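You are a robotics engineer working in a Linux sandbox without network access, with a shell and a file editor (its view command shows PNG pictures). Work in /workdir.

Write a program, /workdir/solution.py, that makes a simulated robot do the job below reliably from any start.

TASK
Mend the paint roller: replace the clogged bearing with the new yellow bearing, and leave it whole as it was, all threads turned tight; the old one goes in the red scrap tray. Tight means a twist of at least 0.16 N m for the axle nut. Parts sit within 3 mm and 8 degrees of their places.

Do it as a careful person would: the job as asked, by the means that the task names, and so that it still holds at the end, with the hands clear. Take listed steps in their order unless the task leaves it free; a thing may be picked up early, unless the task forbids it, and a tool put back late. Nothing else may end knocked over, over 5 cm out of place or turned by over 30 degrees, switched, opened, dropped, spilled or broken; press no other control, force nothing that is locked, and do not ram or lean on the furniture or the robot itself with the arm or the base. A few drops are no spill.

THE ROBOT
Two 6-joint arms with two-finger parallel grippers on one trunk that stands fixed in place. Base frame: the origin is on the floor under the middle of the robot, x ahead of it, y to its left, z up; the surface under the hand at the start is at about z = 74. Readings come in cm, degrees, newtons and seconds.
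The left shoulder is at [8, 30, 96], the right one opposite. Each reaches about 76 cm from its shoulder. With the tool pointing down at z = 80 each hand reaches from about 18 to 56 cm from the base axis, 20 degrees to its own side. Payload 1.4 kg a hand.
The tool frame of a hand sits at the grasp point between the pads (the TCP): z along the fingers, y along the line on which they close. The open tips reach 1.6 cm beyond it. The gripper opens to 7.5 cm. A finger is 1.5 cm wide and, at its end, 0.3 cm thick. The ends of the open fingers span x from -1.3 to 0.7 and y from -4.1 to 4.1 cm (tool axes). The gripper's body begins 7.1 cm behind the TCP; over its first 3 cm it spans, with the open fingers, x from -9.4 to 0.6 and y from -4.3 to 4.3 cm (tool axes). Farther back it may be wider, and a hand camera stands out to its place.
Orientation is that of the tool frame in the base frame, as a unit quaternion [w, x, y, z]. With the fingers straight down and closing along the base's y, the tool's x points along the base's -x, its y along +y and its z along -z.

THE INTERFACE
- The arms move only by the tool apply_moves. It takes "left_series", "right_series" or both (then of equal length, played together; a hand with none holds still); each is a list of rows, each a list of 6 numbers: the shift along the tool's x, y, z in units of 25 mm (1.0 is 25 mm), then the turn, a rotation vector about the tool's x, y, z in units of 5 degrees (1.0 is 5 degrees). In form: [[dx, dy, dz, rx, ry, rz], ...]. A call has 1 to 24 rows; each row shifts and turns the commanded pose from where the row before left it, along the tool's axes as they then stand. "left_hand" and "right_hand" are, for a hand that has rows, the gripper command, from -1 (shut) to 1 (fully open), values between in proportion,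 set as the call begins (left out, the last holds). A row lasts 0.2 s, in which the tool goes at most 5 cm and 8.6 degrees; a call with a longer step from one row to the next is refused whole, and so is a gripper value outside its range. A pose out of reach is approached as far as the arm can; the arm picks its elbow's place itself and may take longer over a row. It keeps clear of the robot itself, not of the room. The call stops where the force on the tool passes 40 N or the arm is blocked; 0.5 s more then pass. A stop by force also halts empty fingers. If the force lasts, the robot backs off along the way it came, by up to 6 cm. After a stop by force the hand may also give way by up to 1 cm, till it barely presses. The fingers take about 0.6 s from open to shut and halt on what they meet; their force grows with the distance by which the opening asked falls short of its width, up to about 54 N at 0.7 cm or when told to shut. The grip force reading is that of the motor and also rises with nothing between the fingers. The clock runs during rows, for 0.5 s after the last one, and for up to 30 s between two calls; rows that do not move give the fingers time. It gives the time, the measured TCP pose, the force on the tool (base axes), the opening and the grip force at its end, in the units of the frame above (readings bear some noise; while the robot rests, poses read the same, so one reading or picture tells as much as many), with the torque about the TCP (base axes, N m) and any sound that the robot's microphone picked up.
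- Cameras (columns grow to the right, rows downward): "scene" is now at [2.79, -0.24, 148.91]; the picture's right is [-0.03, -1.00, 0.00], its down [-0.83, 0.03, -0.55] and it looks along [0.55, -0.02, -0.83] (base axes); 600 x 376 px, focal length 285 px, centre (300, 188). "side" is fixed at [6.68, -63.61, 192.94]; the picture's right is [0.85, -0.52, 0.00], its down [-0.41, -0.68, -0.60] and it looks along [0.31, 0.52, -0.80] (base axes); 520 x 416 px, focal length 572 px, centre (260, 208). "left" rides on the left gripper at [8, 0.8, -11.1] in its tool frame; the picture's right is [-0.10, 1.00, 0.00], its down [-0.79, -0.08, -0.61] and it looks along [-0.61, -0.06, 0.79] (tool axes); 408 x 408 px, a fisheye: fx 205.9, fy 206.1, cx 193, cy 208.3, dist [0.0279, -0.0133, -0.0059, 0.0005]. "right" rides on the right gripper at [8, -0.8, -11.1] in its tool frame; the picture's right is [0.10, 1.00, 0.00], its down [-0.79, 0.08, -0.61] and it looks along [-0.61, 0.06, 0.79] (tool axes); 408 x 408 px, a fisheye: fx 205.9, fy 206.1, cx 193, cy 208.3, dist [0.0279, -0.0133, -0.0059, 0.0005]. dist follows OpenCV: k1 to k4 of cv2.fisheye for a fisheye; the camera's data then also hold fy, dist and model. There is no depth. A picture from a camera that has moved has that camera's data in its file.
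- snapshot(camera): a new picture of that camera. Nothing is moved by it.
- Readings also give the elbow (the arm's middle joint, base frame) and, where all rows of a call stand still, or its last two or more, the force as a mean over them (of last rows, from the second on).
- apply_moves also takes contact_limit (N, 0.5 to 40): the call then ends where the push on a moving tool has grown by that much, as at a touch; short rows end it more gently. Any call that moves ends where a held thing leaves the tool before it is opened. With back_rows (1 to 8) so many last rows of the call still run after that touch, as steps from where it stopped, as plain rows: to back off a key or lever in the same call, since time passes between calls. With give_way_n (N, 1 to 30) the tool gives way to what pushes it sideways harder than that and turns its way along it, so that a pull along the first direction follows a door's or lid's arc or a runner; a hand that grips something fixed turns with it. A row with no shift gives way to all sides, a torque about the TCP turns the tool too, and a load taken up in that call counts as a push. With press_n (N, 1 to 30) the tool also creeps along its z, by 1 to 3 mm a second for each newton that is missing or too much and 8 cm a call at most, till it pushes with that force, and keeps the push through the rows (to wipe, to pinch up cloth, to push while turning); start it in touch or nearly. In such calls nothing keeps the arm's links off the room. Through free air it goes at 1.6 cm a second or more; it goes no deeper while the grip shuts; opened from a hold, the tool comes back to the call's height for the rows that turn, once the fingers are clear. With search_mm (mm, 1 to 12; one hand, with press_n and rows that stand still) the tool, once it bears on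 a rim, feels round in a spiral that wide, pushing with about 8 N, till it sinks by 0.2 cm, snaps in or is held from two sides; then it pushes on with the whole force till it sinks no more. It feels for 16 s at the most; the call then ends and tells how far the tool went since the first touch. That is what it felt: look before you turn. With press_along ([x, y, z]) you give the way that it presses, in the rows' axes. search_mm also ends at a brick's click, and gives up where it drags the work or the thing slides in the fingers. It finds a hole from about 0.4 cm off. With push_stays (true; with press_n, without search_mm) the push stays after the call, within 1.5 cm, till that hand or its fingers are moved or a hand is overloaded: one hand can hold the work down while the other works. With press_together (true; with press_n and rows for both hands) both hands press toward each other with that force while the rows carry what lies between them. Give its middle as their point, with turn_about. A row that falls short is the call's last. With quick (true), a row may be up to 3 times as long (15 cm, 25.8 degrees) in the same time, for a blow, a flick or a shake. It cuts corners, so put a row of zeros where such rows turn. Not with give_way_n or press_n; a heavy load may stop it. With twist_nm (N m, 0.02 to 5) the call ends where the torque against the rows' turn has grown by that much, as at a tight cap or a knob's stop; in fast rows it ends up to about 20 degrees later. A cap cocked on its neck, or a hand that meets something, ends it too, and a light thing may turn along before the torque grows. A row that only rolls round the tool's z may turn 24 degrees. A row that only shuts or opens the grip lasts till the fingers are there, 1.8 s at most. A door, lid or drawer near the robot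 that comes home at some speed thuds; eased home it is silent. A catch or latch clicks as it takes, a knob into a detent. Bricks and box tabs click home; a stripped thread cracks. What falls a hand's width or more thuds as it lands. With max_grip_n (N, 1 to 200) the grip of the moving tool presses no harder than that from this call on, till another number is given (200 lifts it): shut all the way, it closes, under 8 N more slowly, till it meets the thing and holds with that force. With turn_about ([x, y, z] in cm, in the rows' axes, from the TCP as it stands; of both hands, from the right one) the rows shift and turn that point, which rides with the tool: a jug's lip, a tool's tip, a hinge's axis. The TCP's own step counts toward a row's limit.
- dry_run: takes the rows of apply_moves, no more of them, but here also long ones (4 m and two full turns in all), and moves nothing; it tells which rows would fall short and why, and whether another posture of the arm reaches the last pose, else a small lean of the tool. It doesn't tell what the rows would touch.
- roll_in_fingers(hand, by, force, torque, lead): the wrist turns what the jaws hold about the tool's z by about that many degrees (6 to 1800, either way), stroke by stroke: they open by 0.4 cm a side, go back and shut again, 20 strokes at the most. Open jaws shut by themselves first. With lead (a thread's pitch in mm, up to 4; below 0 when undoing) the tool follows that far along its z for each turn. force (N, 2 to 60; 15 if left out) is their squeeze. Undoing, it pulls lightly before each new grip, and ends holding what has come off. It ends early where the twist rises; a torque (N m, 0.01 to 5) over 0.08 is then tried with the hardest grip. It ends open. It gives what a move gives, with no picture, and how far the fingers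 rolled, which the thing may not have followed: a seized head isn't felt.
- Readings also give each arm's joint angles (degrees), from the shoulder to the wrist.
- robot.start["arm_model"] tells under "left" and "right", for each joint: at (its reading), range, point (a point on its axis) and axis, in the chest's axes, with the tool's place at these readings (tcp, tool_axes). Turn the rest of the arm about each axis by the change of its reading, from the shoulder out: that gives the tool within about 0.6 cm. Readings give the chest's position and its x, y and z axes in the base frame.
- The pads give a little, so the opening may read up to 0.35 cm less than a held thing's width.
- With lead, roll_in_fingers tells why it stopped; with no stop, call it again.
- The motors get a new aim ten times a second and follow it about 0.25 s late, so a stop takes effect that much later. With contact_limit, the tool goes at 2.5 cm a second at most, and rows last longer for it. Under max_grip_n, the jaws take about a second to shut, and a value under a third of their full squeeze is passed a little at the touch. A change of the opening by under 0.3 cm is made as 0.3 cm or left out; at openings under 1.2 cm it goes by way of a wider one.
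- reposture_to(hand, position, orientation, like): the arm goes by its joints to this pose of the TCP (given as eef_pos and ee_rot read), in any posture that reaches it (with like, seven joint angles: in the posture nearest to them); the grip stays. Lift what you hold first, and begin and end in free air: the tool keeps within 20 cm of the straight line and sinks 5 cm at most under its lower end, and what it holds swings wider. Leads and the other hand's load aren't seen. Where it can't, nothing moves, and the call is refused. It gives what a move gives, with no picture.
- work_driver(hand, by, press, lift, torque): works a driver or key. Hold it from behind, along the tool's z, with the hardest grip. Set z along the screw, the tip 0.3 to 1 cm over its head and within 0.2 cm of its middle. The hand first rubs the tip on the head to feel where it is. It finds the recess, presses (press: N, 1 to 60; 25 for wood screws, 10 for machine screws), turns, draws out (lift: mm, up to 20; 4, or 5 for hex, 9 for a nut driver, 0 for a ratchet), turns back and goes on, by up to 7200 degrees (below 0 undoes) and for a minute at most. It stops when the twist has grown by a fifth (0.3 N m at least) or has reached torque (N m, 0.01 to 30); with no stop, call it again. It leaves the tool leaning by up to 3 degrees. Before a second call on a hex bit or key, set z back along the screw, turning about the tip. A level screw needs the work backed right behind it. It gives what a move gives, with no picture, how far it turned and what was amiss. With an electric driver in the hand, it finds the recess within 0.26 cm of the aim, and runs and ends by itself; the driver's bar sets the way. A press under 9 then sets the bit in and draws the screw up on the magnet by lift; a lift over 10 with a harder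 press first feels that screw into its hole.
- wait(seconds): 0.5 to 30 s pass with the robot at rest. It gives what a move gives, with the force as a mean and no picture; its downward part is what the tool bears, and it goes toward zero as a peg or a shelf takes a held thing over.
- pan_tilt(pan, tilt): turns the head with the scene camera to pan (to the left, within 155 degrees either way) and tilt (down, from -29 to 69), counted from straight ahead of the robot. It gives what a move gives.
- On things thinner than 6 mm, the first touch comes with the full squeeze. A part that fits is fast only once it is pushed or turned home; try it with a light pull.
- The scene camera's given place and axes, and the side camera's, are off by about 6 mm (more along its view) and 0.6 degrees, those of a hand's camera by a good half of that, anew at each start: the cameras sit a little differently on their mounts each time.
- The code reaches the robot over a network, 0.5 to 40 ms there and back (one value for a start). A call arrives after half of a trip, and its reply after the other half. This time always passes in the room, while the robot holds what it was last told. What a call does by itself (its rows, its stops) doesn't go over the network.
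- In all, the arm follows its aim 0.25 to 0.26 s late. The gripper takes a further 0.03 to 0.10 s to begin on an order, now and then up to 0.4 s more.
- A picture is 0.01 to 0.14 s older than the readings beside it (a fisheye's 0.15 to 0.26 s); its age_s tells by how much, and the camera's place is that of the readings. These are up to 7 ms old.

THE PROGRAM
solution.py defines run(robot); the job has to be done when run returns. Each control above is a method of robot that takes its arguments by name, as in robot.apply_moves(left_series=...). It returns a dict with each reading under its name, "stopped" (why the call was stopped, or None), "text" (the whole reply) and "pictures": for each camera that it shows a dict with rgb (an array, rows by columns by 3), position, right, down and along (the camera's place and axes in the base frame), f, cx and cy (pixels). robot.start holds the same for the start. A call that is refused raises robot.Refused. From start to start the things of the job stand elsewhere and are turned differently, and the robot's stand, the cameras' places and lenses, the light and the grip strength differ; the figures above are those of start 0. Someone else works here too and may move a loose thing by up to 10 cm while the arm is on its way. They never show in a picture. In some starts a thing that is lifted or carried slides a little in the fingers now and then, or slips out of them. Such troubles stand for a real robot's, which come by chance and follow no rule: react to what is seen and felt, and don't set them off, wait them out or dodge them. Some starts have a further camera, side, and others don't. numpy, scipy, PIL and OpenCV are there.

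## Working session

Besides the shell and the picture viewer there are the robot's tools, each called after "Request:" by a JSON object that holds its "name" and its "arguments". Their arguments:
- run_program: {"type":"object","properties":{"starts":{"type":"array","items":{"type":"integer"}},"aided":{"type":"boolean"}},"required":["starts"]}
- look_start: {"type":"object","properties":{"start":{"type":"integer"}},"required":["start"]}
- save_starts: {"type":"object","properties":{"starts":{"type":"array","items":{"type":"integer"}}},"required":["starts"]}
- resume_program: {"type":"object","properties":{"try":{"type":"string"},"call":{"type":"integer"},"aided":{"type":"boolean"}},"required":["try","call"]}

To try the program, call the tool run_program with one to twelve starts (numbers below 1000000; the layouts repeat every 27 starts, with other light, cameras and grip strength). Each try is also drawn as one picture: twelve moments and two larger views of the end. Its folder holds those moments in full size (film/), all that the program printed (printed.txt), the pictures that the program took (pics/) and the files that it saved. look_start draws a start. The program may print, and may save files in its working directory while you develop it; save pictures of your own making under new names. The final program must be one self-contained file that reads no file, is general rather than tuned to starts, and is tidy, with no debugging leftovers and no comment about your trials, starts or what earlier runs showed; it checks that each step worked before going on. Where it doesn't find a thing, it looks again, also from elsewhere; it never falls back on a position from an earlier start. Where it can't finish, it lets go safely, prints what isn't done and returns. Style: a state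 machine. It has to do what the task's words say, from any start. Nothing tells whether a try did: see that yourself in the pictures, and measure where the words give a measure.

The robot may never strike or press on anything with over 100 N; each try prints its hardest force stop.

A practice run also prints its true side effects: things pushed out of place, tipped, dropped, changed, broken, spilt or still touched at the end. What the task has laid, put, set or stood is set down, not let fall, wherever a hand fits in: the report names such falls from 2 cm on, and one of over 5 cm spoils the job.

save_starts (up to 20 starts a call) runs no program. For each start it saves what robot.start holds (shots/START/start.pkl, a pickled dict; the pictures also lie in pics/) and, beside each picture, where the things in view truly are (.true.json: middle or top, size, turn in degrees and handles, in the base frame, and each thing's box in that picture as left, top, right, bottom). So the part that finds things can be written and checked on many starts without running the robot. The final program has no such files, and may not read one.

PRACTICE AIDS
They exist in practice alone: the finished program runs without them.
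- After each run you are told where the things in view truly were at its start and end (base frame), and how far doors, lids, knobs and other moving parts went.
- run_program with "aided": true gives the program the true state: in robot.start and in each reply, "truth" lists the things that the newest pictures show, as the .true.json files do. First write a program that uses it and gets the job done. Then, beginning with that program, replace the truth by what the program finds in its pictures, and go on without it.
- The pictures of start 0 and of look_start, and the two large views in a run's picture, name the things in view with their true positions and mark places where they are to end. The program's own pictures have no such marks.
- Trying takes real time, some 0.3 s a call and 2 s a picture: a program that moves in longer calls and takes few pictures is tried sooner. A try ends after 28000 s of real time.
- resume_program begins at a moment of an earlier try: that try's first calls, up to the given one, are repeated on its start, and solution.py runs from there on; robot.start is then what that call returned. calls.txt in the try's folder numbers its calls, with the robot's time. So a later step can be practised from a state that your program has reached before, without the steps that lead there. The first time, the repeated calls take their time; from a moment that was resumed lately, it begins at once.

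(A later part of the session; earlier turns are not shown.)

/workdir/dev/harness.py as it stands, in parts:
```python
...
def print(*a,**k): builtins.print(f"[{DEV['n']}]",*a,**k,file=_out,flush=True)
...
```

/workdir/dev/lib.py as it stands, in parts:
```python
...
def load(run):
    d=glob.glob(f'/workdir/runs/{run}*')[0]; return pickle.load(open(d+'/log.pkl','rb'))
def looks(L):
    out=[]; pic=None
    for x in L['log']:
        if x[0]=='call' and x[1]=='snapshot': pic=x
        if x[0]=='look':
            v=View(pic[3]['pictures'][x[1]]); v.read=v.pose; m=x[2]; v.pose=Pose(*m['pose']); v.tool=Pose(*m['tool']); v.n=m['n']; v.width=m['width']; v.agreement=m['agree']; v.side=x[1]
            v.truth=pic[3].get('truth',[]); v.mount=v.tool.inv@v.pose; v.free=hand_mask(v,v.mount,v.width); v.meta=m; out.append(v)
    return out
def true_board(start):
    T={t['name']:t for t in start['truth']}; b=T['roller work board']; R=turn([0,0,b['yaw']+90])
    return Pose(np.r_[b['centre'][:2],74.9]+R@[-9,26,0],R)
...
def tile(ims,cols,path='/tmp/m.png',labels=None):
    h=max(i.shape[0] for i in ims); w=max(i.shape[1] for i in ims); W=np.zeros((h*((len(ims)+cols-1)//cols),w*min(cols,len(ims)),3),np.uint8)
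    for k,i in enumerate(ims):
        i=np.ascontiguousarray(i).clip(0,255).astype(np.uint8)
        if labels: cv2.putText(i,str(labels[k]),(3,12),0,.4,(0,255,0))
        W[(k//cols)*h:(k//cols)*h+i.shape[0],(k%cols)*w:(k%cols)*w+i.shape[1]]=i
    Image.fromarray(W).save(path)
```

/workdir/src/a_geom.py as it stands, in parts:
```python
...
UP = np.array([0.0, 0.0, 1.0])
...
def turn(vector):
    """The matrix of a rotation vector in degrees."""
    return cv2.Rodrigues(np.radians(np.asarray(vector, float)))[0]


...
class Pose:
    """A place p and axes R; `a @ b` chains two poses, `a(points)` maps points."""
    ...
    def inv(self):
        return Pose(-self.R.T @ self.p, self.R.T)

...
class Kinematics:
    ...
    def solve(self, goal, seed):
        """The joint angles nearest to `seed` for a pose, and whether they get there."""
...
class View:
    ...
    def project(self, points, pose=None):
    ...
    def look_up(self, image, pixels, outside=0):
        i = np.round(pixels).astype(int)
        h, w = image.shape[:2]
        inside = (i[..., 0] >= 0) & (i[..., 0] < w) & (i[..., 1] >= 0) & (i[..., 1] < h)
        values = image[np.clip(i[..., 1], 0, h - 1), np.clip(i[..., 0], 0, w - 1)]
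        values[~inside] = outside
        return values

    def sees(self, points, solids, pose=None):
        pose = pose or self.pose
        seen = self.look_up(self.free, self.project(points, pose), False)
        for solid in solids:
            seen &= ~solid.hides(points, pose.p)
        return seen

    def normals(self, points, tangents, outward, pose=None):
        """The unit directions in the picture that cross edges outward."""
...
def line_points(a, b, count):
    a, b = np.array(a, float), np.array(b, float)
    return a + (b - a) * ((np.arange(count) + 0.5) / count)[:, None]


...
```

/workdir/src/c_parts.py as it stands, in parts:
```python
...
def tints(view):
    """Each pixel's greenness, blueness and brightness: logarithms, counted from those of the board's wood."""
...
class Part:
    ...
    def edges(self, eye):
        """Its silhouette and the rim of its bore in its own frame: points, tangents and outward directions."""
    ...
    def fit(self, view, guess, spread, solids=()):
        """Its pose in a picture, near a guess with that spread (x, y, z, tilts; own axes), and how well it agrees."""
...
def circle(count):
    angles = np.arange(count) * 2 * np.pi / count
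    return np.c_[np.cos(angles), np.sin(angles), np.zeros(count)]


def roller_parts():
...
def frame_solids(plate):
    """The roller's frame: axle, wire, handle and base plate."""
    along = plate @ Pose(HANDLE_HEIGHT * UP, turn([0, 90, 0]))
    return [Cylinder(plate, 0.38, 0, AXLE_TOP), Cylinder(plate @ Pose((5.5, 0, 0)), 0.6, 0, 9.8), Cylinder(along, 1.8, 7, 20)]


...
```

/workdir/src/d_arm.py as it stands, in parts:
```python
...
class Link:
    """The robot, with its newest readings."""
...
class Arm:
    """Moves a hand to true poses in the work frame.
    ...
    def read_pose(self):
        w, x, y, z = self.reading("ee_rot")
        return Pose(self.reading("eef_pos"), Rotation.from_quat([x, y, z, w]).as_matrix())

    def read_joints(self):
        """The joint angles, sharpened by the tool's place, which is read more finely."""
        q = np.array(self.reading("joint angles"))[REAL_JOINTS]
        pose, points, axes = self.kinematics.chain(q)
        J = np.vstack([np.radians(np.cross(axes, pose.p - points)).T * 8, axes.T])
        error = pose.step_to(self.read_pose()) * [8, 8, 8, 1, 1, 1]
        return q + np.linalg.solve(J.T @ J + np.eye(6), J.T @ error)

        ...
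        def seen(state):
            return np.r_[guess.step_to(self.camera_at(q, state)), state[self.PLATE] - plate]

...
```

```bash
cd /workdir
awk -F'[][]' '$2>=383 && $2<=400' runs/022_start0/out.txt | cut -c1-200; awk -F'[][]' '$2>=238 && $2<=250' runs/022_start12/out.txt | cut -c1-200; python3 - <<'EOF'
exec(open('dev/lib.py').read())
ims=[];lab=[]
for r,ns in (('022_start0',(204,390,397)),('022_start12',(231,243,248))):
    V=looks(load(r))
    for n in ns:
        v=min(V,key=lambda v:abs(v.n-n)); ims.append(v.rgb); lab.append(f'{r} {v.n}')
tile(ims,3,labels=lab)
EOF
```

```text
[383]      fit core [ 12.87 -24.91  -0.04] tilt 0.2 moved [ 0.    0.01 -0.04] agree 0.84 col 0.92 | err [ 0.06  0.19 -0.04] tilt 0 foot 0.0
[383] take_off
[383]  approach clogged bearing None
[384]   travel [-0.15 -0.25 18.36]
[389]      fit clogged bearing [-0.14  0.03  3.  ] tilt 0.0 moved [-0.14  0.03 -0.  ] agree 0.81 col 0.74 | err [-0.04  0.03  0.05] tilt 0 foot 3.0
[392]       settle 3 calls [-0.16  0.22 -0.2 ] -> [ 0.02  0.15 -0.09] 0.5 deg
[395]       settle 2 calls [ 0.05 -0.05 -0.22] -> [-0.07  0.07  0.02] 0.4 deg
[397]      fit clogged bearing [-0.16  0.02  3.  ] tilt 0.1 moved [-0.01 -0.01 -0.  ] agree 0.75 col 0.35 | err [-0.06  0.02  0.05] tilt 0 foot 3.0
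[397] Trouble: the clogged bearing is not between the fingers.
[397] recover
[399]  park
[399]  travel [-5.51 -9.25 21.25]
[238]      fit end bearing [  9.92 -14.1   -0.05] tilt 0.4 moved [-0.15 -0.18 -0.05] agree 0.97 col 0.88 | err [0.07 0.16 0.  ] tilt 0 foot 0.0
[238] take_off
[238]  approach sleeve None
[239]   travel [-0.44 -0.29 18.27]
[243]      fit sleeve [-0.07 -0.04  3.55] tilt 0.0 moved [-0.07 -0.04  0.05] agree 0.62 col 0.90 | err [-0.09 -0.13  0.1 ] tilt 0 foot 3.5
[243]       settle 0 calls [0.07 0.04 0.32] -> [0.07 0.04 0.32] 0.5 deg
[246]       settle 2 calls [ 0.2   0.11 -0.23] -> [0.   0.07 0.07] 0.5 deg
[248]      fit sleeve [-0.05 -0.07  3.58] tilt 0.7 moved [ 0.01 -0.03  0.08] agree 0.73 col 0.39 | err [-0.13 -0.17  0.13] tilt 0 foot 3.5
[248] Trouble: the sleeve is not between the fingers.
[248] recover
[250]  park
[250]  travel [  2.97 -15.72  21.25]
```

View /tmp/m.png

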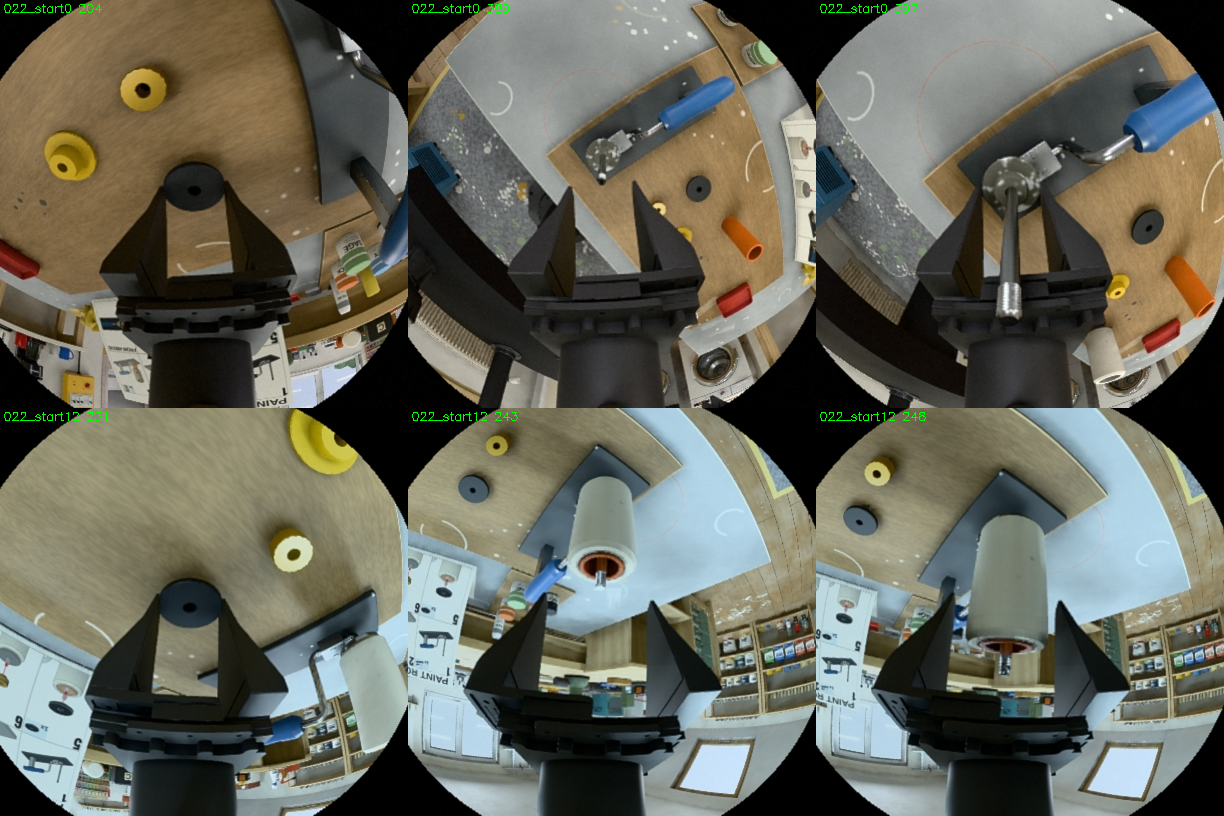

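```bash
cd /workdir && awk -F'[][]' '$2>=1085' runs/022_start2/out.txt | grep -v "turn_wrist" | cut -c1-180; awk -F'[][]' '$2>=176 && $2<=186' runs/022_start12/out.txt | cut -c1-200
```

```text
[1088]       settle 1 calls [-0.01  0.06 -0.54] -> [0.11 0.04 0.06] 0.6 deg
[1090]     after shut_on tcp [-0.38 -0.3  16.01] lag [-0.1 -0.  -0.3 -0.1 -0.1  0.1] F [-0.3, -0.1, -0.1] T [0.0, 0.01, -0.01] w 2.64 14.3
[1094]      fit nut [-0.13 -0.07 13.98] tilt 0.0 moved [ 0.    0.04 -0.02] agree 0.90 col 1.00 | err [-0.03 -0.07 -0.07] tilt 0 foot 14.1
[1098]       settle 1 calls [-0.08  0.04 -0.45] -> [ 0.03  0.09 -0.08] 0.3 deg
[1100]     after shut_on tcp [-0.3  -0.24 16.22] lag [-0.2  0.1 -0.  -0.5 -0.2  0.1] F [0.6, 0.0, 0.7] T [0.07, 0.07, -0.01] w 2.49 14.9
[1101] STOPPED stopped in row 24 (left hand): the held thing left the tool; the commanded pose is now the measured one
[1103]      fit nut [-0.13 -0.07 14.  ] tilt 0.0 moved [0. 0. 0.] agree 0.00 col 0.00 | err [-0.13 -0.07 -0.05] tilt 0 foot 14.0
[1118]       settle 12 calls [-0.3   0.27 -0.21] -> [-0.09  0.24 -0.05] 0.6 deg
[1120]     after shut_on tcp [-0.19 -0.17 16.09] lag [ 0.  -0.  -0.2  0.2  0.   0.1] F [-5.2, 2.6, -1.2] T [-0.3, -0.11, -0.07] w 2.58 54.5
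[1123]  let_go [-0.13 -0.07 14.  ]
[1125] scrap
[1125]  fetch clogged bearing right (10, 25)
[1125]   park
[1125]    travel [-15.59  29.03  22.6 ]
[1127]   calibrate [  4. -44.   0.]
[1128]    travel [ -5.12 -44.75  21.25]
[1132]    travel [ -5.12 -44.75  21.25]
[1135]    travel [ -5.12 -44.75  21.25]
[1138]    travel [ -5.12 -44.75  21.25]
[1141]    travel [ -5.12 -44.75  21.25]
[1144]    state [-0.38 -1.19 -0.01 -0.75  0.07  1.23] mount [ 0.28 -0.37 -0.38 -0.1  -0.18  0.19]
[1144]   approach clogged bearing 10
[1145]    travel [  1.93 -22.28   4.84]
[1149]      fit clogged bearing [  2.12 -21.8   -0.02] tilt 0.1 moved [ 0.06  0.4  -0.02] agree 0.73 col 0.77 | err [0.12 0.2  0.03] tilt 0 foot 0.0
[1150]       settle 1 calls [0.68 0.66 0.26] -> [-0.14  0.03 -0.36] 1.2 deg
[1154]       settle 3 calls [-0.27 -0.17 -0.37] -> [-0.05 -0.02 -0.08] 0.3 deg
[1156]      fit clogged bearing [  2.12 -21.76  -0.03] tilt 0.1 moved [ 0.01  0.04 -0.03] agree 0.72 col 0.66 | err [0.13 0.24 0.02] tilt 0 foot 0.0
[1162]       settle 6 calls [-0.   -0.03 -0.48] -> [-0.03 -0.06 -0.03] 0.5 deg
[1164]     after shut_on tcp [  1.98 -21.84   2.65] lag [-0.1 -0.   0.4 -0.3  0.2 -0. ] F [-0.7, -0.3, 0.3] T [0.0, 0.04, 0.0] w 2.43 16.5
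[1166]      fit clogged bearing [  2.22 -21.64  -0.03] tilt 0.1 moved [ 0.1   0.12 -0.03] agree 0.55 col 0.61 | err [0.22 0.26 0.02] tilt 0 foot 0.0
[1166]   let_go [  2.12 -21.76   0.  ]
[1168]   approach clogged bearing 10
[1169]    travel [  1.99 -21.84   4.84]
[1172]      fit clogged bearing [  2.08 -21.8   -0.04] tilt 0.1 moved [-0.04 -0.04 -0.04] agree 0.61 col 0.84 | err [0.09 0.1  0.01] tilt 0 foot 0.0
[1172]       settle 0 calls [-0.13  0.    0.27] -> [-0.13  0.    0.27] 0.2 deg
[1175]       settle 2 calls [-0.08 -0.13 -0.35] -> [-0.07  0.03 -0.06] 0.2 deg
[1177]      fit clogged bearing [  2.06 -21.72  -0.03] tilt 0.2 moved [-0.02  0.08 -0.03] agree 0.77 col 0.63 | err [0.07 0.18 0.02] tilt 0 foot 0.0
[1189]       settle 12 calls [-0.09  0.08 -0.5 ] -> [0.2  0.18 0.27] 2.0 deg
[1192] Trouble: the fingers missed the clogged bearing.
[1192] recover
[1196]  park
[1196]   travel [-16.46 -66.44  22.55]
[1199]  travel [-10.01  -5.83  21.25]
[1203]      fit clogged bearing [  2.1  -21.83  -0.  ] tilt 0.0 moved [ 0.03 -0.12 -0.  ] agree 0.59 col 0.92 | err [-0.    0.07  0.05] tilt 0 foot 0.0
[1203] search
[1203] scrap
[1203]  fetch clogged bearing right (10, 25)
[1203]   park
[1203]    travel [-15.59  29.12  22.57]
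[1205]   approach clogged bearing 10
[1206]    travel [  1.97 -21.91   4.84]
[1211]      fit clogged bearing [  2.19 -21.71  -0.03] tilt 0.1 moved [ 0.09  0.12 -0.03] agree 0.70 col 0.83 | err [0.1  0.19 0.02] tilt 0 foot 0.0
[1215]       settle 4 calls [-0.15  0.22 -0.2 ] -> [-0.01  0.15 -0.28] 0.9 deg
[1228]       settle 12 calls [-0.08 -0.05 -0.53] -> [0.08 0.11 0.15] 1.0 deg
[1230]      fit clogged bearing [  2.18 -21.67  -0.03] tilt 0.1 moved [-0.01  0.04 -0.03] agree 0.78 col 0.56 | err [0.09 0.13 0.02] tilt 0 foot 0.0
[1233]       settle 3 calls [ 0.17  0.05 -0.23] -> [0.01 0.06 0.07] 0.9 deg
[1235]     after shut_on tcp [  2.02 -21.84   2.58] lag [-0.1 -0.6  0.8 -0.8 -0.  -0.2] F [-2.2, -1.9, -0.1] T [-0.02, -0.01, 0.03] w 2.43 16.2
[1237]      fit clogged bearing [  2.4  -21.63  -0.01] tilt 0.1 moved [ 0.22  0.04 -0.01] agree 0.56 col 0.50 | err [ 0.2   0.17 -0.16] tilt 0 foot 0.1
[1237]   let_go [  2.18 -21.67   0.  ]
[1239]   approach clogged bearing 10
[1240]    travel [  2.05 -21.75   4.84]
[1243]      fit clogged bearing [  2.17 -21.72  -0.03] tilt 0.1 moved [-0.01 -0.04 -0.03] agree 0.67 col 0.79 | err [0.07 0.19 0.02] tilt 0 foot 0.0
[1249]       settle 6 calls [0.01 0.19 0.77] -> [ 0.05 -0.02  0.03] 0.4 deg
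[1252]       settle 2 calls [-0.05  0.07 -0.35] -> [ 0.04  0.03 -0.1 ] 0.4 deg
[1254]      fit clogged bearing [  2.19 -21.67  -0.04] tilt 0.1 moved [ 0.01  0.04 -0.04] agree 0.68 col 0.64 | err [0.09 0.23 0.01] tilt 0 foot 0.0
[1260]       settle 6 calls [ 0.1  -0.01 -0.54] -> [-0.01 -0.05  0.04] 0.3 deg
[1262]     after shut_on tcp [  2.09 -21.8    2.27] lag [-0.  -0.3  0.7 -0.6 -0.  -0.1] F [-2.0, -0.7, 0.2] T [0.0, 0.02, -0.05] w 2.43 16.1
[1264]      fit clogged bearing [  2.2  -21.68  -0.03] tilt 0.1 moved [ 0.01 -0.   -0.03] agree 0.71 col 0.44 | err [ 0.1   0.13 -0.08] tilt 0 foot 0.0
[1265]     after carry part [  1.83 -21.97   1.82] lag [-0.2 -1.1 -1.1  0.6 -0.3 -0.1] F [-1.1, -0.3, -1.5] T [0.0, -0.09, -0.04] w 2.43 16.4
[1267]      fit clogged bearing [  1.81 -22.03   1.77] tilt 1.7 moved [-0.   -0.   -0.02] agree 0.73 col 0.46 | err [ 0.03  0.09 -0.08] tilt 1 foot 1.7
[1267]      fit clogged bearing [  1.91 -21.97   1.61] tilt 3.8 moved [ 0.1   0.06 -0.18] agree 0.62 col 0.52 | err [ 0.16  0.16 -0.24] tilt 1 foot 1.7
[1267]  locate_tray right
[1267]   travel [ -5.13 -50.74  21.25]
[1271]    tray (array([  9.5 , -51.46,   0.  ]), np.float64(0.1)) [  8.  -51.5   1.1]
[1271]  set_down [  9.5  -51.46   0.4 ]
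[1271]   travel [  9.3  -51.43   5.24]
[1275]      fit clogged bearing [  9.35 -51.56   3.38] tilt 0.3 moved [-0.17  0.04 -0.1 ] agree 0.69 col 0.42 | err [-0.15  0.05  0.13] tilt 3 foot 3.1
[1275]      fit clogged bearing [  9.48 -51.58   3.23] tilt 0.0 moved [-0.03  0.02 -0.25] agree 0.71 col 0.46 | err [-0.02  0.02 -0.02] tilt 3 foot 3.1
[1276]     after carry part [  9.7  -51.51   1.62] lag [ 0.1  0.6  0.9 -0.8  0.2  0.1] F [3.9, -1.8, 1.1] T [0.03, 0.08, 0.04] w 2.4 16.6
[1276]   align [  9.5  -51.46   0.9 ] 0.2 2
[1280]       settle 4 calls [-0.2   0.05 -0.72] -> [ 0.01  0.04 -0.17] 0.4 deg
[1282]      fit clogged bearing [  9.47 -51.53   1.05] tilt 0.3 moved [-0.03  0.01 -0.02] agree 0.58 col 0.48 | err [ 0.08 -0.03  0.1 ] tilt 2 foot 0.8
[1282]      fit clogged bearing [  9.67 -51.57   0.68] tilt 0.9 moved [ 0.17 -0.03 -0.4 ] agree 0.71 col 0.48 | err [ 0.26 -0.06 -0.27] tilt 2 foot 0.8
[1283]       settle 1 calls [-0.15  0.13  0.22] -> [-0.04  0.08 -0.01] 0.7 deg
[1285]      fit clogged bearing [  9.54 -51.47   0.91] tilt 0.6 moved [-0.01  0.01  0.01] agree 0.70 col 0.48 | err [ 0.23 -0.07 -0.24] tilt 1 foot 1.1
[1285]      fit clogged bearing [  9.51 -51.46   0.93] tilt 0.3 moved [-0.04  0.02  0.03] agree 0.75 col 0.47 | err [ 0.21 -0.06 -0.22] tilt 1 foot 1.1
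[1286]     after carry part [  9.3  -51.35   0.31] lag [ 0.   1.2 -1.2  0.5  0.4 -0.2] F [-4.8, 0.8, 1.0] T [0.04, 0.07, -0.02] w 2.4 16.5
[1288]      fit clogged bearing [  9.33 -51.48   0.34] tilt 0.6 moved [ 0.01  0.01 -0.02] agree 0.73 col 0.45 | err [ 0.24  0.02 -0.21] tilt 1 foot 0.5
[1288]      fit clogged bearing [  9.43 -51.49   0.19] tilt 3.0 moved [ 0.11 -0.   -0.17] agree 0.65 col 0.52 | err [ 0.37  0.   -0.37] tilt 1 foot 0.5
[1288]   let_go [  9.33 -51.48   0.4 ]
[1292]      fit clogged bearing [  9.17 -51.5    0.37] tilt 0.2 moved [-0.16 -0.02 -0.03] agree 0.66 col 0.56 | err [ 0.07 -0.    0.02] tilt 0 foot 0.4
[1292] finish
[1292]  park
[1292]  park
[1292]   travel [-16.45 -66.43  22.54]
[176]      fit nut [  1.97 -13.08   0.45] tilt 0.4 moved [ 0.01  0.02 -0.03] agree 0.92 col 0.86 | err [-0.03  0.12  0.  ] tilt 0 foot 0.4
[177]     after carry part [  1.97 -13.11  -0.06] lag [-0.1  1.   0.6 -1.2 -0.3 -0.3] F [0.5, 0.7, 6.6] T [-0.12, 0.1, -0.05] w 2.53 53.1
[179]      fit nut [  1.98 -13.08   0.  ] tilt 0.4 moved [ 0.01  0.02 -0.02] agree 0.90 col 0.87 | err [-0.01  0.12 -0.05] tilt 0 foot 0.0
[179]   let_go [  1.98 -13.08   0.  ]
[183]      fit nut [  2.03 -13.17  -0.02] tilt 0.0 moved [ 0.05 -0.09 -0.02] agree 0.89 col 0.91 | err [0.03 0.03 0.03] tilt 0 foot 0.0
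[183] take_off
[183]  approach end bearing None
[184]   travel [-0.04 -0.14 18.39]
[184] Trouble: the right hand finds no free way.
[184] recover
[186]  park
[186]  travel [  2.97 -15.72  21.25]
```

```bash
cd /workdir && cat > dev/joints.py <<'EOF'
exec(open('/workdir/dev/lib.py').read())
L=load(sys.argv[1]); a,b=int(sys.argv[2]),int(sys.argv[3]); h=sys.argv[4]
class R: pass
r=R(); r.start=L['start']; link=Link(r); A=Arm(link,h); sent=A.sent; n=0; q=A.command
for x in L['log']:
    if x[0]!='call': continue
    n+=1; _,name,k,rep=x; before=A.read_joints() if n>=a else None
    if 'left_eef_pos' in rep: link.reply=rep
    rows=[]
    for row in k.get(h+'_series') or []: sent=sent@Pose(np.array(row[:3])*2.5,turn(np.array(row[3:])*5)); rows.append(sent)
    if rep.get('stopped') and rows: sent=A.read_pose()
    if a<=n<=b and rows:
        now=A.read_joints(); c=[A.kinematics.solve(p,now)[0] for p in rows]
        print(n,len(rows),rep['clock'],'peak',(c[-2] if len(c)>1 else c[-1])-before,'end',c[-1]-before,'moved',now-before,rep[h+'_wrist_force'])
    if n>b: break
EOF
python3 dev/joints.py 022_start2 1178 1189 right;  python3 dev/joints.py 022_start2 1216 1228 right; python3 dev/joints.py 022_start2 1104 1118 left
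```

```text
1178 4 1690.5 peak [-0.05  1.28  0.16 -1.41 -1.35 -0.01] end [-0.05  0.5   0.13 -0.01  0.   -0.02] moved [-0.03  0.86 -0.83  0.44 -0.32 -0.06] [-4.1, -2.7, 0.2]
1179 2 1691.5 peak [-0.05 -0.03  1.21 -1.58 -0.86 -0.02] end [-0.05 -0.08  0.19 -0.05  0.   -0.02] moved [-0.1   0.03 -0.61  0.51 -0.15  0.03] [4.9, 3.0, -0.7]
1180 2 1692.4 peak [-0.05  1.65  0.13 -1.55 -1.15 -0.01] end [-0.05 -0.1   0.21 -0.06 -0.   -0.01] moved [-0.02  0.81 -0.68 -0.24 -0.22 -0.01] [5.5, 3.9, -1.3]
1181 2 1693.3 peak [-0.05 -0.06  0.12  1.5   0.    0.85] end [-0.06 -0.08  0.18 -0.05  0.   -0.02] moved [ 0.01  0.32 -0.81  0.74 -0.06  0.13] [7.5, 4.6, -0.1]
1182 2 1694.2 peak [-0.06 -0.06  0.14  1.21 -0.   -0.02] end [-0.05 -0.09  0.21 -0.07 -0.   -0.02] moved [-0.    0.17 -0.07  0.8   0.05  0.07] [-6.2, -3.3, -0.8]
1183 2 1695.2 peak [-0.05 -0.08 -0.93 -1.39  0.   -0.02] end [-0.06 -0.07  0.16 -0.03  0.   -0.02] moved [-0.    0.24  0.3  -0.06  0.01  0.05] [-10.0, -4.7, 1.2]
1184 4 1696.5 peak [-0.05 -0.06 -1.54 -0.02 -0.   -0.02] end [-0.05 -0.06 -0.82 -0.03 -0.   -0.02] moved [ 0.02  0.33 -2.23  0.83  0.06  0.  ] [8.1, 4.2, -1.5]
1185 4 1697.8 peak [-0.05 -0.08  1.27 -1.34  0.   -0.01] end [-0.05 -0.08  0.69 -0.03  0.   -0.02] moved [ 0.03  0.27  0.74 -0.34 -0.06 -0.04] [1.5, 0.6, 0.4]
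1186 4 1699.2 peak [-0.05 -0.05 -1.16  1.45 -0.   -0.99] end [-0.06 -0.09 -0.51 -0.06 -0.   -0.02] moved [-0.06  0.19 -1.47  0.45  0.01 -0.08] [8.3, 5.4, -0.8]
1187 2 1700.2 peak [-0.06 -0.07  1.53  1.04 -0.01 -0.02] end [-0.05 -0.1   0.21 -0.07  0.   -0.02] moved [ 0.09  0.13  0.41 -0.11 -0.04  0.04] [-3.8, -1.5, -0.3]
1188 2 1701.1 peak [-0.05 -0.07 -1.1   1.79  0.92 -0.77] end [-0.05 -0.05  0.12 -0.02 -0.   -0.02] moved [-0.01  0.03 -0.09 -0.13  0.29 -0.17] [4.6, 2.0, 0.3]
1189 4 1702.4 peak [-0.05 -0.1  -0.93  1.48 -0.    0.91] end [-0.05 -0.06  0.13  0.59 -0.   -0.01] moved [ 0.03  0.42 -0.48  1.19  0.16  0.18] [-2.2, -0.8, 0.8]
1216 4 1762.6 peak [ 0.57  1.75  3.31 -4.3   1.3   0.07] end [ 0.57  1.75  3.31 -4.3   1.3   0.07] moved [ 0.37  0.86  2.51 -3.56  0.7   0.05] [-0.8, 0.1, 2.3]
1217 4 1763.9 peak [-0.08  1.29  0.17 -1.05 -0.   -0.01] end [-0.08  0.53  0.12 -0.01 -0.   -0.02] moved [-0.12  0.67  0.83 -0.94 -0.08 -0.06] [6.8, 3.7, 0.0]
1218 2 1764.9 peak [-0.08 -1.78  0.11  0.01 -1.03 -0.02] end [-0.08 -0.08  0.19 -0.04 -0.   -0.01] moved [-0.2  -0.23  0.39 -0.17 -0.21 -0.02] [10.9, 6.5, -0.7]
1219 4 1766.2 peak [-0.08 -1.82  0.19 -0.04 -1.04 -0.01] end [-0.08 -0.06  0.16 -0.02 -0.53 -0.02] moved [ 0.02 -0.09  0.19 -0.12 -0.6   0.01] [6.6, 4.5, 0.2]
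1220 2 1767.2 peak [-0.07 -2.04  0.19 -0.03  0.   -0.02] end [-0.08 -0.06  0.15 -0.02 -0.   -0.03] moved [-0.01  0.03  0.05  0.02  0.08 -0.01] [1.7, 1.5, -0.1]
1221 4 1768.5 peak [-0.07 -1.76  0.19 -0.04 -0.   -0.02] end [-0.08 -0.57  0.19 -0.04 -0.   -0.01] moved [ 0.01  0.   -0.04  0.17  0.05  0.02] [-8.3, -5.2, -0.7]
1222 2 1769.4 peak [-0.07 -2.24 -0.96 -0.04 -0.   -0.01] end [-0.08 -0.08  0.22 -0.05 -0.   -0.01] moved [-0.06 -0.22 -0.14  0.06 -0.02  0.03] [8.1, 5.7, 0.3]
1223 2 1770.3 peak [-0.08 -0.08 -0.98 -0.05 -0.95 -0.02] end [-0.07 -0.06  0.17 -0.03 -0.   -0.02] moved [-0.02  0.1  -0.88  0.21 -0.09 -0.02] [0.6, 1.6, 1.0]
1224 2 1771.4 peak [-0.08 -0.09  1.49 -0.05 -0.9  -0.02] end [-0.08 -0.03  0.11 -0.   -0.   -0.02] moved [ 0.1   0.52 -1.29  1.13 -0.1  -0.  ] [-13.9, -7.4, 1.4]
1225 2 1772.3 peak [-0.08  1.37  0.17 -0.03  0.86 -0.02] end [-0.08 -0.04  0.14 -0.01 -0.   -0.02] moved [ 0.    0.81 -0.43  0.36  0.19  0.01] [-7.9, -4.8, -0.5]
1226 2 1773.2 peak [-0.08 -1.62  0.23 -0.07 -0.   -0.01] end [-0.07 -0.06  0.16 -0.02  0.   -0.01] moved [ 0.03 -0.12  0.21 -0.18  0.06  0.02] [3.6, 1.2, -0.1]
1227 2 1774.1 peak [-0.08 -1.49  0.11 -0.   -0.   -0.02] end [-0.08 -0.05  0.15 -0.02  0.   -0.02] moved [-0.06 -0.06  0.2  -0.03 -0.05 -0.03] [10.7, 5.5, -0.7]
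1228 2 1775.1 peak [-0.08 -1.87  0.13 -0.01  0.   -0.01] end [-0.08 -0.08  0.2  -0.04  0.   -0.01] moved [ 0.02 -0.39  0.43 -0.21  0.07  0.01] [6.1, 4.3, -0.3]
1104 3 1593.6 peak [-0.05 -0.05  0.    0.02 -0.12 -0.08] end [-0.05 -0.05  0.    0.02 -0.12 -0.08] moved [ 0.03 -0.01  0.01 -0.14 -0.    0.07] [0.3, 0.9, 1.5]
1105 10 1596.1 peak [-1.26  1.15 -2.01 -3.82  7.04 58.27] end [-1.26  1.15 -2.01 -3.82  7.04 58.27] moved [-0.96  0.69 -1.94 -4.8   6.37 57.86] [-3.4, 0.4, -0.8]
1106 3 1597.2 peak [-0.29  0.53  1.39 -0.64  0.68  0.41] end [-0.28  0.56  1.66 -0.93  0.68  0.41] moved [ 0.05  0.1   0.64 -0.57  0.04  0.07] [0.2, -0.2, 1.4]
1107 2 1598.2 peak [-0.04  0.02  1.44  1.39  1.55 -0.01] end [-0.04  0.02 -0.22  0.03 -0.07 -0.01] moved [ 0.06 -0.09  0.35 -0.27 -0.17  0.04] [1.6, -1.0, 0.1]
1108 4 1599.5 peak [-0.04  0.03  0.97  1.8   1.28 -0.73] end [-0.04  0.02 -0.23  0.03  0.66 -0.  ] moved [ 0.14  0.08 -0.03 -0.35  0.46 -0.02] [-4.3, 1.1, -0.8]
1109 4 1600.8 peak [-0.04  0.03  0.95  1.78  1.05 -0.01] end [-0.04  0.04 -0.24  0.9   0.54 -0.01] moved [ 0.   -0.03  0.34  0.74  0.11 -0.05] [-2.4, 0.5, -1.2]
1110 4 1602.2 peak [-0.04  0.04 -0.25  0.03  1.06 -0.01] end [-0.04  0.03 -0.24  0.03  0.44 -0.01] moved [ 0.06  0.04 -0.07 -0.53  0.2   0.01] [2.9, -1.6, 1.0]
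1111 4 1603.5 peak [-0.82  0.05 -0.25  1.21 -0.07 -0.01] end [-0.04  0.05 -0.27  0.63 -0.07 -0.01] moved [ 0.01 -0.04 -0.14  0.21 -0.32  0.08] [0.3, -0.3, -0.2]
1112 4 1604.8 peak [-0.04  0.03 -0.24  1.17  1.21 -0.01] end [-0.04  0.03 -0.24  0.57  0.71 -0.01] moved [ 0.08  0.04 -0.26  0.4   0.23  0.02] [-2.6, 1.8, 0.1]
1113 2 1605.7 peak [-1.13  0.04  1.01  0.95 -0.07 -0.02] end [-0.04  0.04 -0.23  0.03 -0.07 -0.  ] moved [-0.01 -0.02 -0.06 -0.1  -0.17  0.11] [-5.9, 2.5, -2.5]
1114 2 1606.7 peak [-1.32  0.03  1.4   1.24 -0.07 -0.75] end [-0.04  0.03 -0.25  0.04 -0.07 -0.01] moved [-0.06 -0.04  0.13 -0.1  -0.25  0.15] [1.3, 1.0, 1.0]
1115 4 1608.1 peak [-0.05  0.03  1.04  1.51  1.4  -1.09] end [-0.05  0.03 -0.23  0.03  0.89 -0.02] moved [ 0.    0.09  0.03 -0.2   0.49  0.03] [-4.9, 1.8, -3.0]
1116 4 1609.4 peak [-0.04  0.04 -0.26  1.78  1.   -1.13] end [-0.04  0.05 -0.26  0.74  0.5  -0.  ] moved [ 0.11 -0.06  0.14  0.23  0.24 -0.07] [-3.8, 0.8, -2.3]
1117 2 1610.3 peak [-0.96  0.04 -0.24  1.44 -0.07 -0.68] end [-0.05  0.03 -0.23  0.02 -0.07 -0.02] moved [-0.09 -0.01 -0.05 -0.42 -0.23  0.14] [4.1, -0.8, 0.8]
1118 4 1611.7 peak [-0.04  0.03 -0.23  1.56  1.03 -1.08] end [-0.04  0.03 -0.22  0.81  0.53 -0.  ] moved [ 0.09  0.01  0.01  0.49  0.34 -0.04] [-1.6, 0.8, 0.0]
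```

```bash
cd /workdir && python3 - <<'EOF'
exec(open('dev/lib.py').read())
import re
for r in ('022_start2','022_start0','022_start12','021'):
    L=load(r); calls=[x for x in L['log'] if x[0]=='call']; d=glob.glob(f'runs/{r}*')[0]
    side='right' if '12' in r else 'left'; rows=[]
    for l in open(d+'/out.txt'):
        m=re.match(r'\[(\d+)\]\s+settle (\d+) calls',l)
        if m:
            n=int(m[1]); rep=calls[n-1][3]
            if 'left_eef_pos' not in rep: rep=calls[n-2][3]
            s='right' if (r=='022_start2' and n>1125) else side
            rows.append((rep[s+'_joint angles'][3],int(m[2])))
    rows=np.array(rows)
    print(r,[(lo,int(((rows[:,0]>=lo)&(rows[:,0]<lo+15)).sum()),round(rows[(rows[:,0]>=lo)&(rows[:,0]<lo+15),1].mean(),1)) for lo in range(15,135,15) if ((rows[:,0]>=lo)&(rows[:,0]<lo+15)).any()],'settle calls',rows[:,1].sum())
    # compute time between calls
    t=0; tot={}
    for _,name,k,rep in calls:
        if 'clock' not in rep: continue
        dur=(len(k.get('left_series') or k.get('right_series'))*.2+.5) if name=='apply_moves' else k.get('seconds',0)
        tot['nominal']=tot.get('nominal',0)+dur; tot['extra']=tot.get('extra',0)+rep['clock']-t-dur; t=rep['clock']
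    print(tot)
V=looks(load('022_start2'))
tile([min(V,key=lambda v:abs(v.n-n)).rgb for n in (1094,1103,1271)],3)
EOF
awk -F'[][]' '$2>=1119 && $2<=1124' runs/022_start2/out.txt | cut -c1-200
```

```text
022_start2 [(30, 15, np.float64(4.3)), (45, 11, np.float64(3.5)), (60, 39, np.float64(3.0)), (75, 37, np.float64(2.8)), (90, 25, np.float64(2.4)), (105, 13, np.float64(6.1))] settle calls 463.0
{'nominal': 1595.199999999991, 'extra': 267.00000000000216}
022_start0 [(30, 2, np.float64(4.5)), (60, 2, np.float64(4.0)), (75, 22, np.float64(1.4)), (90, 7, np.float64(1.1)), (105, 17, np.float64(3.1)), (120, 4, np.float64(2.8))] settle calls 119.0
{'nominal': 639.2999999999981, 'extra': 100.60000000000207}
022_start12 [(60, 1, np.float64(1.0)), (75, 23, np.float64(1.4)), (90, 4, np.float64(1.0)), (105, 4, np.float64(2.5)), (120, 2, np.float64(1.0))] settle calls 50.0
{'nominal': 452.8000000000001, 'extra': 52.2999999999995}
021 [(30, 3, np.float64(2.7)), (45, 11, np.float64(5.1)), (60, 3, np.float64(1.7)), (75, 41, np.float64(1.3)), (90, 22, np.float64(3.4)), (105, 22, np.float64(4.5)), (120, 11, np.float64(5.6))] settle calls 360.0
{'nominal': 1342.2999999999845, 'extra': 215.5000000000109}
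[1120]     after shut_on tcp [-0.19 -0.17 16.09] lag [ 0.  -0.  -0.2  0.2  0.   0.1] F [-5.2, 2.6, -1.2] T [-0.3, -0.11, -0.07] w 2.58 54.5
[1121]     after turn_wrist tcp [-0.15 -0.01 16.12] lag [-0.1 -0.6  0.3 -0.2 -0.9 -1.3] F [2.0, -1.5, 1.4] T [0.25, 0.06, 0.15] w 2.58 55.6
[1122]     after turn_wrist tcp [-0.19 -0.08 16.14] lag [-0.1 -0.5  0.2 -0.3 -1.1 -2. ] F [4.5, -1.2, 2.4] T [0.13, 0.08, 0.26] w 2.58 55.2
[1123]     after turn_wrist tcp [-0.21 -0.12 16.11] lag [-0.  -0.4  0.  -0.2 -1.1 -2.6] F [-0.3, 0.0, -0.4] T [0.07, -0.13, 0.4] w 2.58 54.7
[1123]  let_go [-0.13 -0.07 14.  ]
```

View /tmp/m.png

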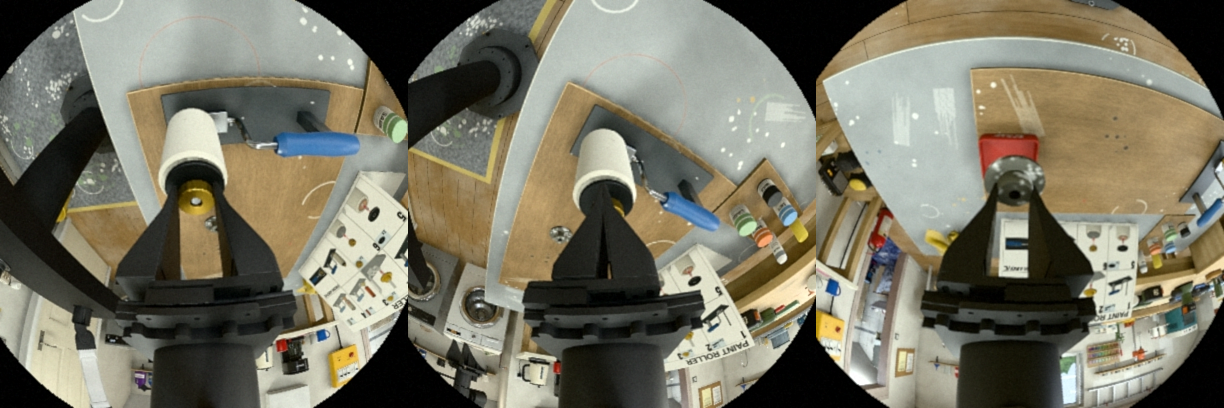

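```bash
cd /workdir && cat >> dev/lib.py <<'EOF'
NAMES={'nut':'axle nut','end bearing':'black end','sleeve':'sleeve','core':'core','clogged bearing':'clogged','new bearing':'new yellow'}
def truths(v,B,parts):
    """true poses (upright approximations; tilt reported) of parts in a view"""
    out={}
    for p in parts:
        for t in v.truth:
            if NAMES[p.name] in t['name'] and 'centre' in t: out[p.name]=(Pose(B.inv(t['centre'])-p.height/2*UP),t['tilt'])
    return out
def runs(pat): return sorted(d.split('/')[-1] for d in glob.glob(f'/workdir/runs/{pat}') if glob.glob(d+'/log.pkl'))
def load(run):
    d=(glob.glob(f'/workdir/runs/{run}') or glob.glob(f'/workdir/runs/{run}*'))[0]; return pickle.load(open(d+'/log.pkl','rb'))
EOF
cat > dev/tints.py <<'EOF'
exec(open('/workdir/dev/lib.py').read())
P=roller_parts(); D={}
for r in sum((runs(a) for a in sys.argv[1:]),[]):
    L=load(r); B=true_board(L['start'])
    for v in looks(L)[3::2]:
        if v.agreement<.5: continue
        T=truths(v,B,P); t=np.stack(tints(v),-1)
        for p in P:
            if p.name not in T or T[p.name][1]>4: continue
            pose=T[p.name][0]
            if np.linalg.norm(pose.p-v.pose.p)>32: continue
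            solids=frame_solids(Pose())+[s for o in P if o is not p and o.name in T for s in o.solids(T[o.name][0])]
            pts,tan,out=p.edges(pose.inv(v.pose.p)); seen=v.sees(pose(pts),solids)
            if seen.sum()<30: continue
            n=v.normals(pts,tan,out,pose.inv@v.pose)[seen]; px=v.project(pose(pts[seen]))-3.5*n
            x=v.look_up(t,px); D.setdefault(p.name,[]).append((r,np.median(x,0),p.colour(*x.T).mean()))
        x,y=np.meshgrid(np.arange(-7,25),np.arange(-50,-5)); g=np.c_[x.ravel(),y.ravel(),0*x.ravel()]
        sol=frame_solids(Pose())+[s for o in P if o.name in T for s in o.solids(T[o.name][0])]
        for name,g in (('wood',g),('plate',line_points((-2,3,.8),(18,3,.8),30)),('table',line_points((-12,10,-.9),(20,10,-.9),30)),('tray',line_points((6,-53,.4),(10,-50,.4),30))):
            s=v.sees(g,sol)
            if s.sum()>15:
                x=v.look_up(t,v.project(g[s]))
                for q in ((5,95) if name=='wood' else (50,)): D.setdefault(name,[]).append((r,np.percentile(x,q,0),0))
for k,d in D.items():
    X=np.array([x[1] for x in d]); print('%-16s n=%4d'%(k,len(d)),'green',np.percentile(X[:,0],[1,10,50,90,99]),'blue',np.percentile(X[:,1],[1,10,50,90,99]),'light',np.percentile(X[:,2],[1,10,50,90,99]),'like',np.percentile([x[2] for x in d],[1,10,50]))
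EOF
python3 dev/tints.py '021*' '022*'
```

```text
sleeve           n= 133 green [0.11 0.13 0.16 0.17 0.18] blue [0.19 0.26 0.32 0.35 0.38] light [-0.12  0.07  0.26  0.48  0.5 ] like [0.39 0.62 0.92]
end bearing      n= 101 green [0.15 0.21 0.23 0.25 0.32] blue [0.23 0.36 0.41 0.48 0.51] light [-1.65 -1.14 -0.84 -0.58 -0.36] like [0.18 0.65 0.93]
nut              n= 112 green [-0.08 -0.06 -0.03  0.01  0.04] blue [-1.24 -1.07 -0.8  -0.3  -0.03] light [-1.07 -0.77 -0.37  0.24  0.43] like [0.67 0.83 0.96]
wood             n= 420 green [-0.25 -0.06 -0.    0.03  0.04] blue [-0.35 -0.17 -0.01  0.07  0.12] light [-0.65 -0.41 -0.01  0.13  0.17] like [0. 0. 0.]
plate            n= 129 green [0.21 0.23 0.25 0.26 0.26] blue [0.41 0.45 0.47 0.49 0.49] light [-0.64 -0.5  -0.4  -0.28  0.02] like [0. 0. 0.]
table            n= 141 green [0.2  0.21 0.22 0.22 0.23] blue [0.38 0.44 0.45 0.47 0.47] light [0.23 0.3  0.34 0.38 0.46] like [0. 0. 0.]
tray             n= 134 green [-0.95 -0.89 -0.81 -0.72 -0.69] blue [-0.48 -0.38 -0.26 -0.15 -0.12] light [-0.7  -0.52 -0.42 -0.31 -0.21] like [0. 0. 0.]
new bearing      n=  85 green [-0.09 -0.02 -0.    0.02  0.05] blue [-1.63 -1.4  -0.82 -0.39  0.  ] light [-0.48 -0.38 -0.12  0.25  0.29] like [0.28 0.88 1.  ]
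core             n=  71 green [-0.48 -0.48 -0.45 -0.27 -0.03] blue [-1.52 -1.31 -0.99 -0.16  0.21] light [-0.91 -0.82 -0.63 -0.33 -0.14] like [0.27 0.58 0.82]
clogged bearing  n=  77 green [-0.04  0.09  0.18  0.2   0.2 ] blue [0.13 0.25 0.33 0.36 0.38] light [-0.41 -0.3  -0.17 -0.01  0.1 ] like [0.34 0.46 0.7 ]
```

```bash
cd /workdir && python3 - <<'EOF'
exec(open('dev/lib.py').read())
P=roller_parts(); ims=[]
for r,ns in (('022_start12',(243,248)),('022_start2',(330,365,740)),('021',(718,))):
    L=load(r); B=true_board(L['start']); V=looks(L)
    for n in ns:
        v=min(V,key=lambda v:abs(v.n-n)); T=truths(v,B,P); p=P[3]; g=T['sleeve'][0]
        pose,a,c=p.fit(v,Pose(*v.meta['parts']['sleeve']),(.15,.15,.1,.5,.5),frame_solids(Pose()))
        pts,tan,out=p.edges(pose.inv(v.pose.p)); px=v.project(pose(pts)); c=px.mean(0).astype(int); x0,y0=max(c[0]-75,0),max(c[1]-95,0)
        im=cv2.resize(v.rgb[y0:y0+190,x0:x0+150],None,fx=3,fy=3,interpolation=cv2.INTER_CUBIC).clip(0,255).astype(np.uint8)
        for q in px[v.sees(pose(pts),[])]: cv2.circle(im,tuple(np.round((q-[x0,y0]+.5)*3-.5).astype(int)),1,(255,0,0),-1)
        ims.append(im); print(r,v.n,pose.p-g.p,a)
tile(ims,3)
EOF
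```

```text
022_start12 243 [-0.14 -0.15  0.23] 0.6645569620253164
022_start12 248 [-0.09 -0.19  0.17] 0.7454545454545455
022_start2 328 [-0.25  0.11 -0.04] 0.7317073170731707
022_start2 363 [-0.12  0.24  0.1 ] 0.7622950819672131
022_start2 738 [-0.31  0.13  0.05] 0.6967213114754098
021 718 [-0.32  0.09  0.  ] 0.7560975609756098
```

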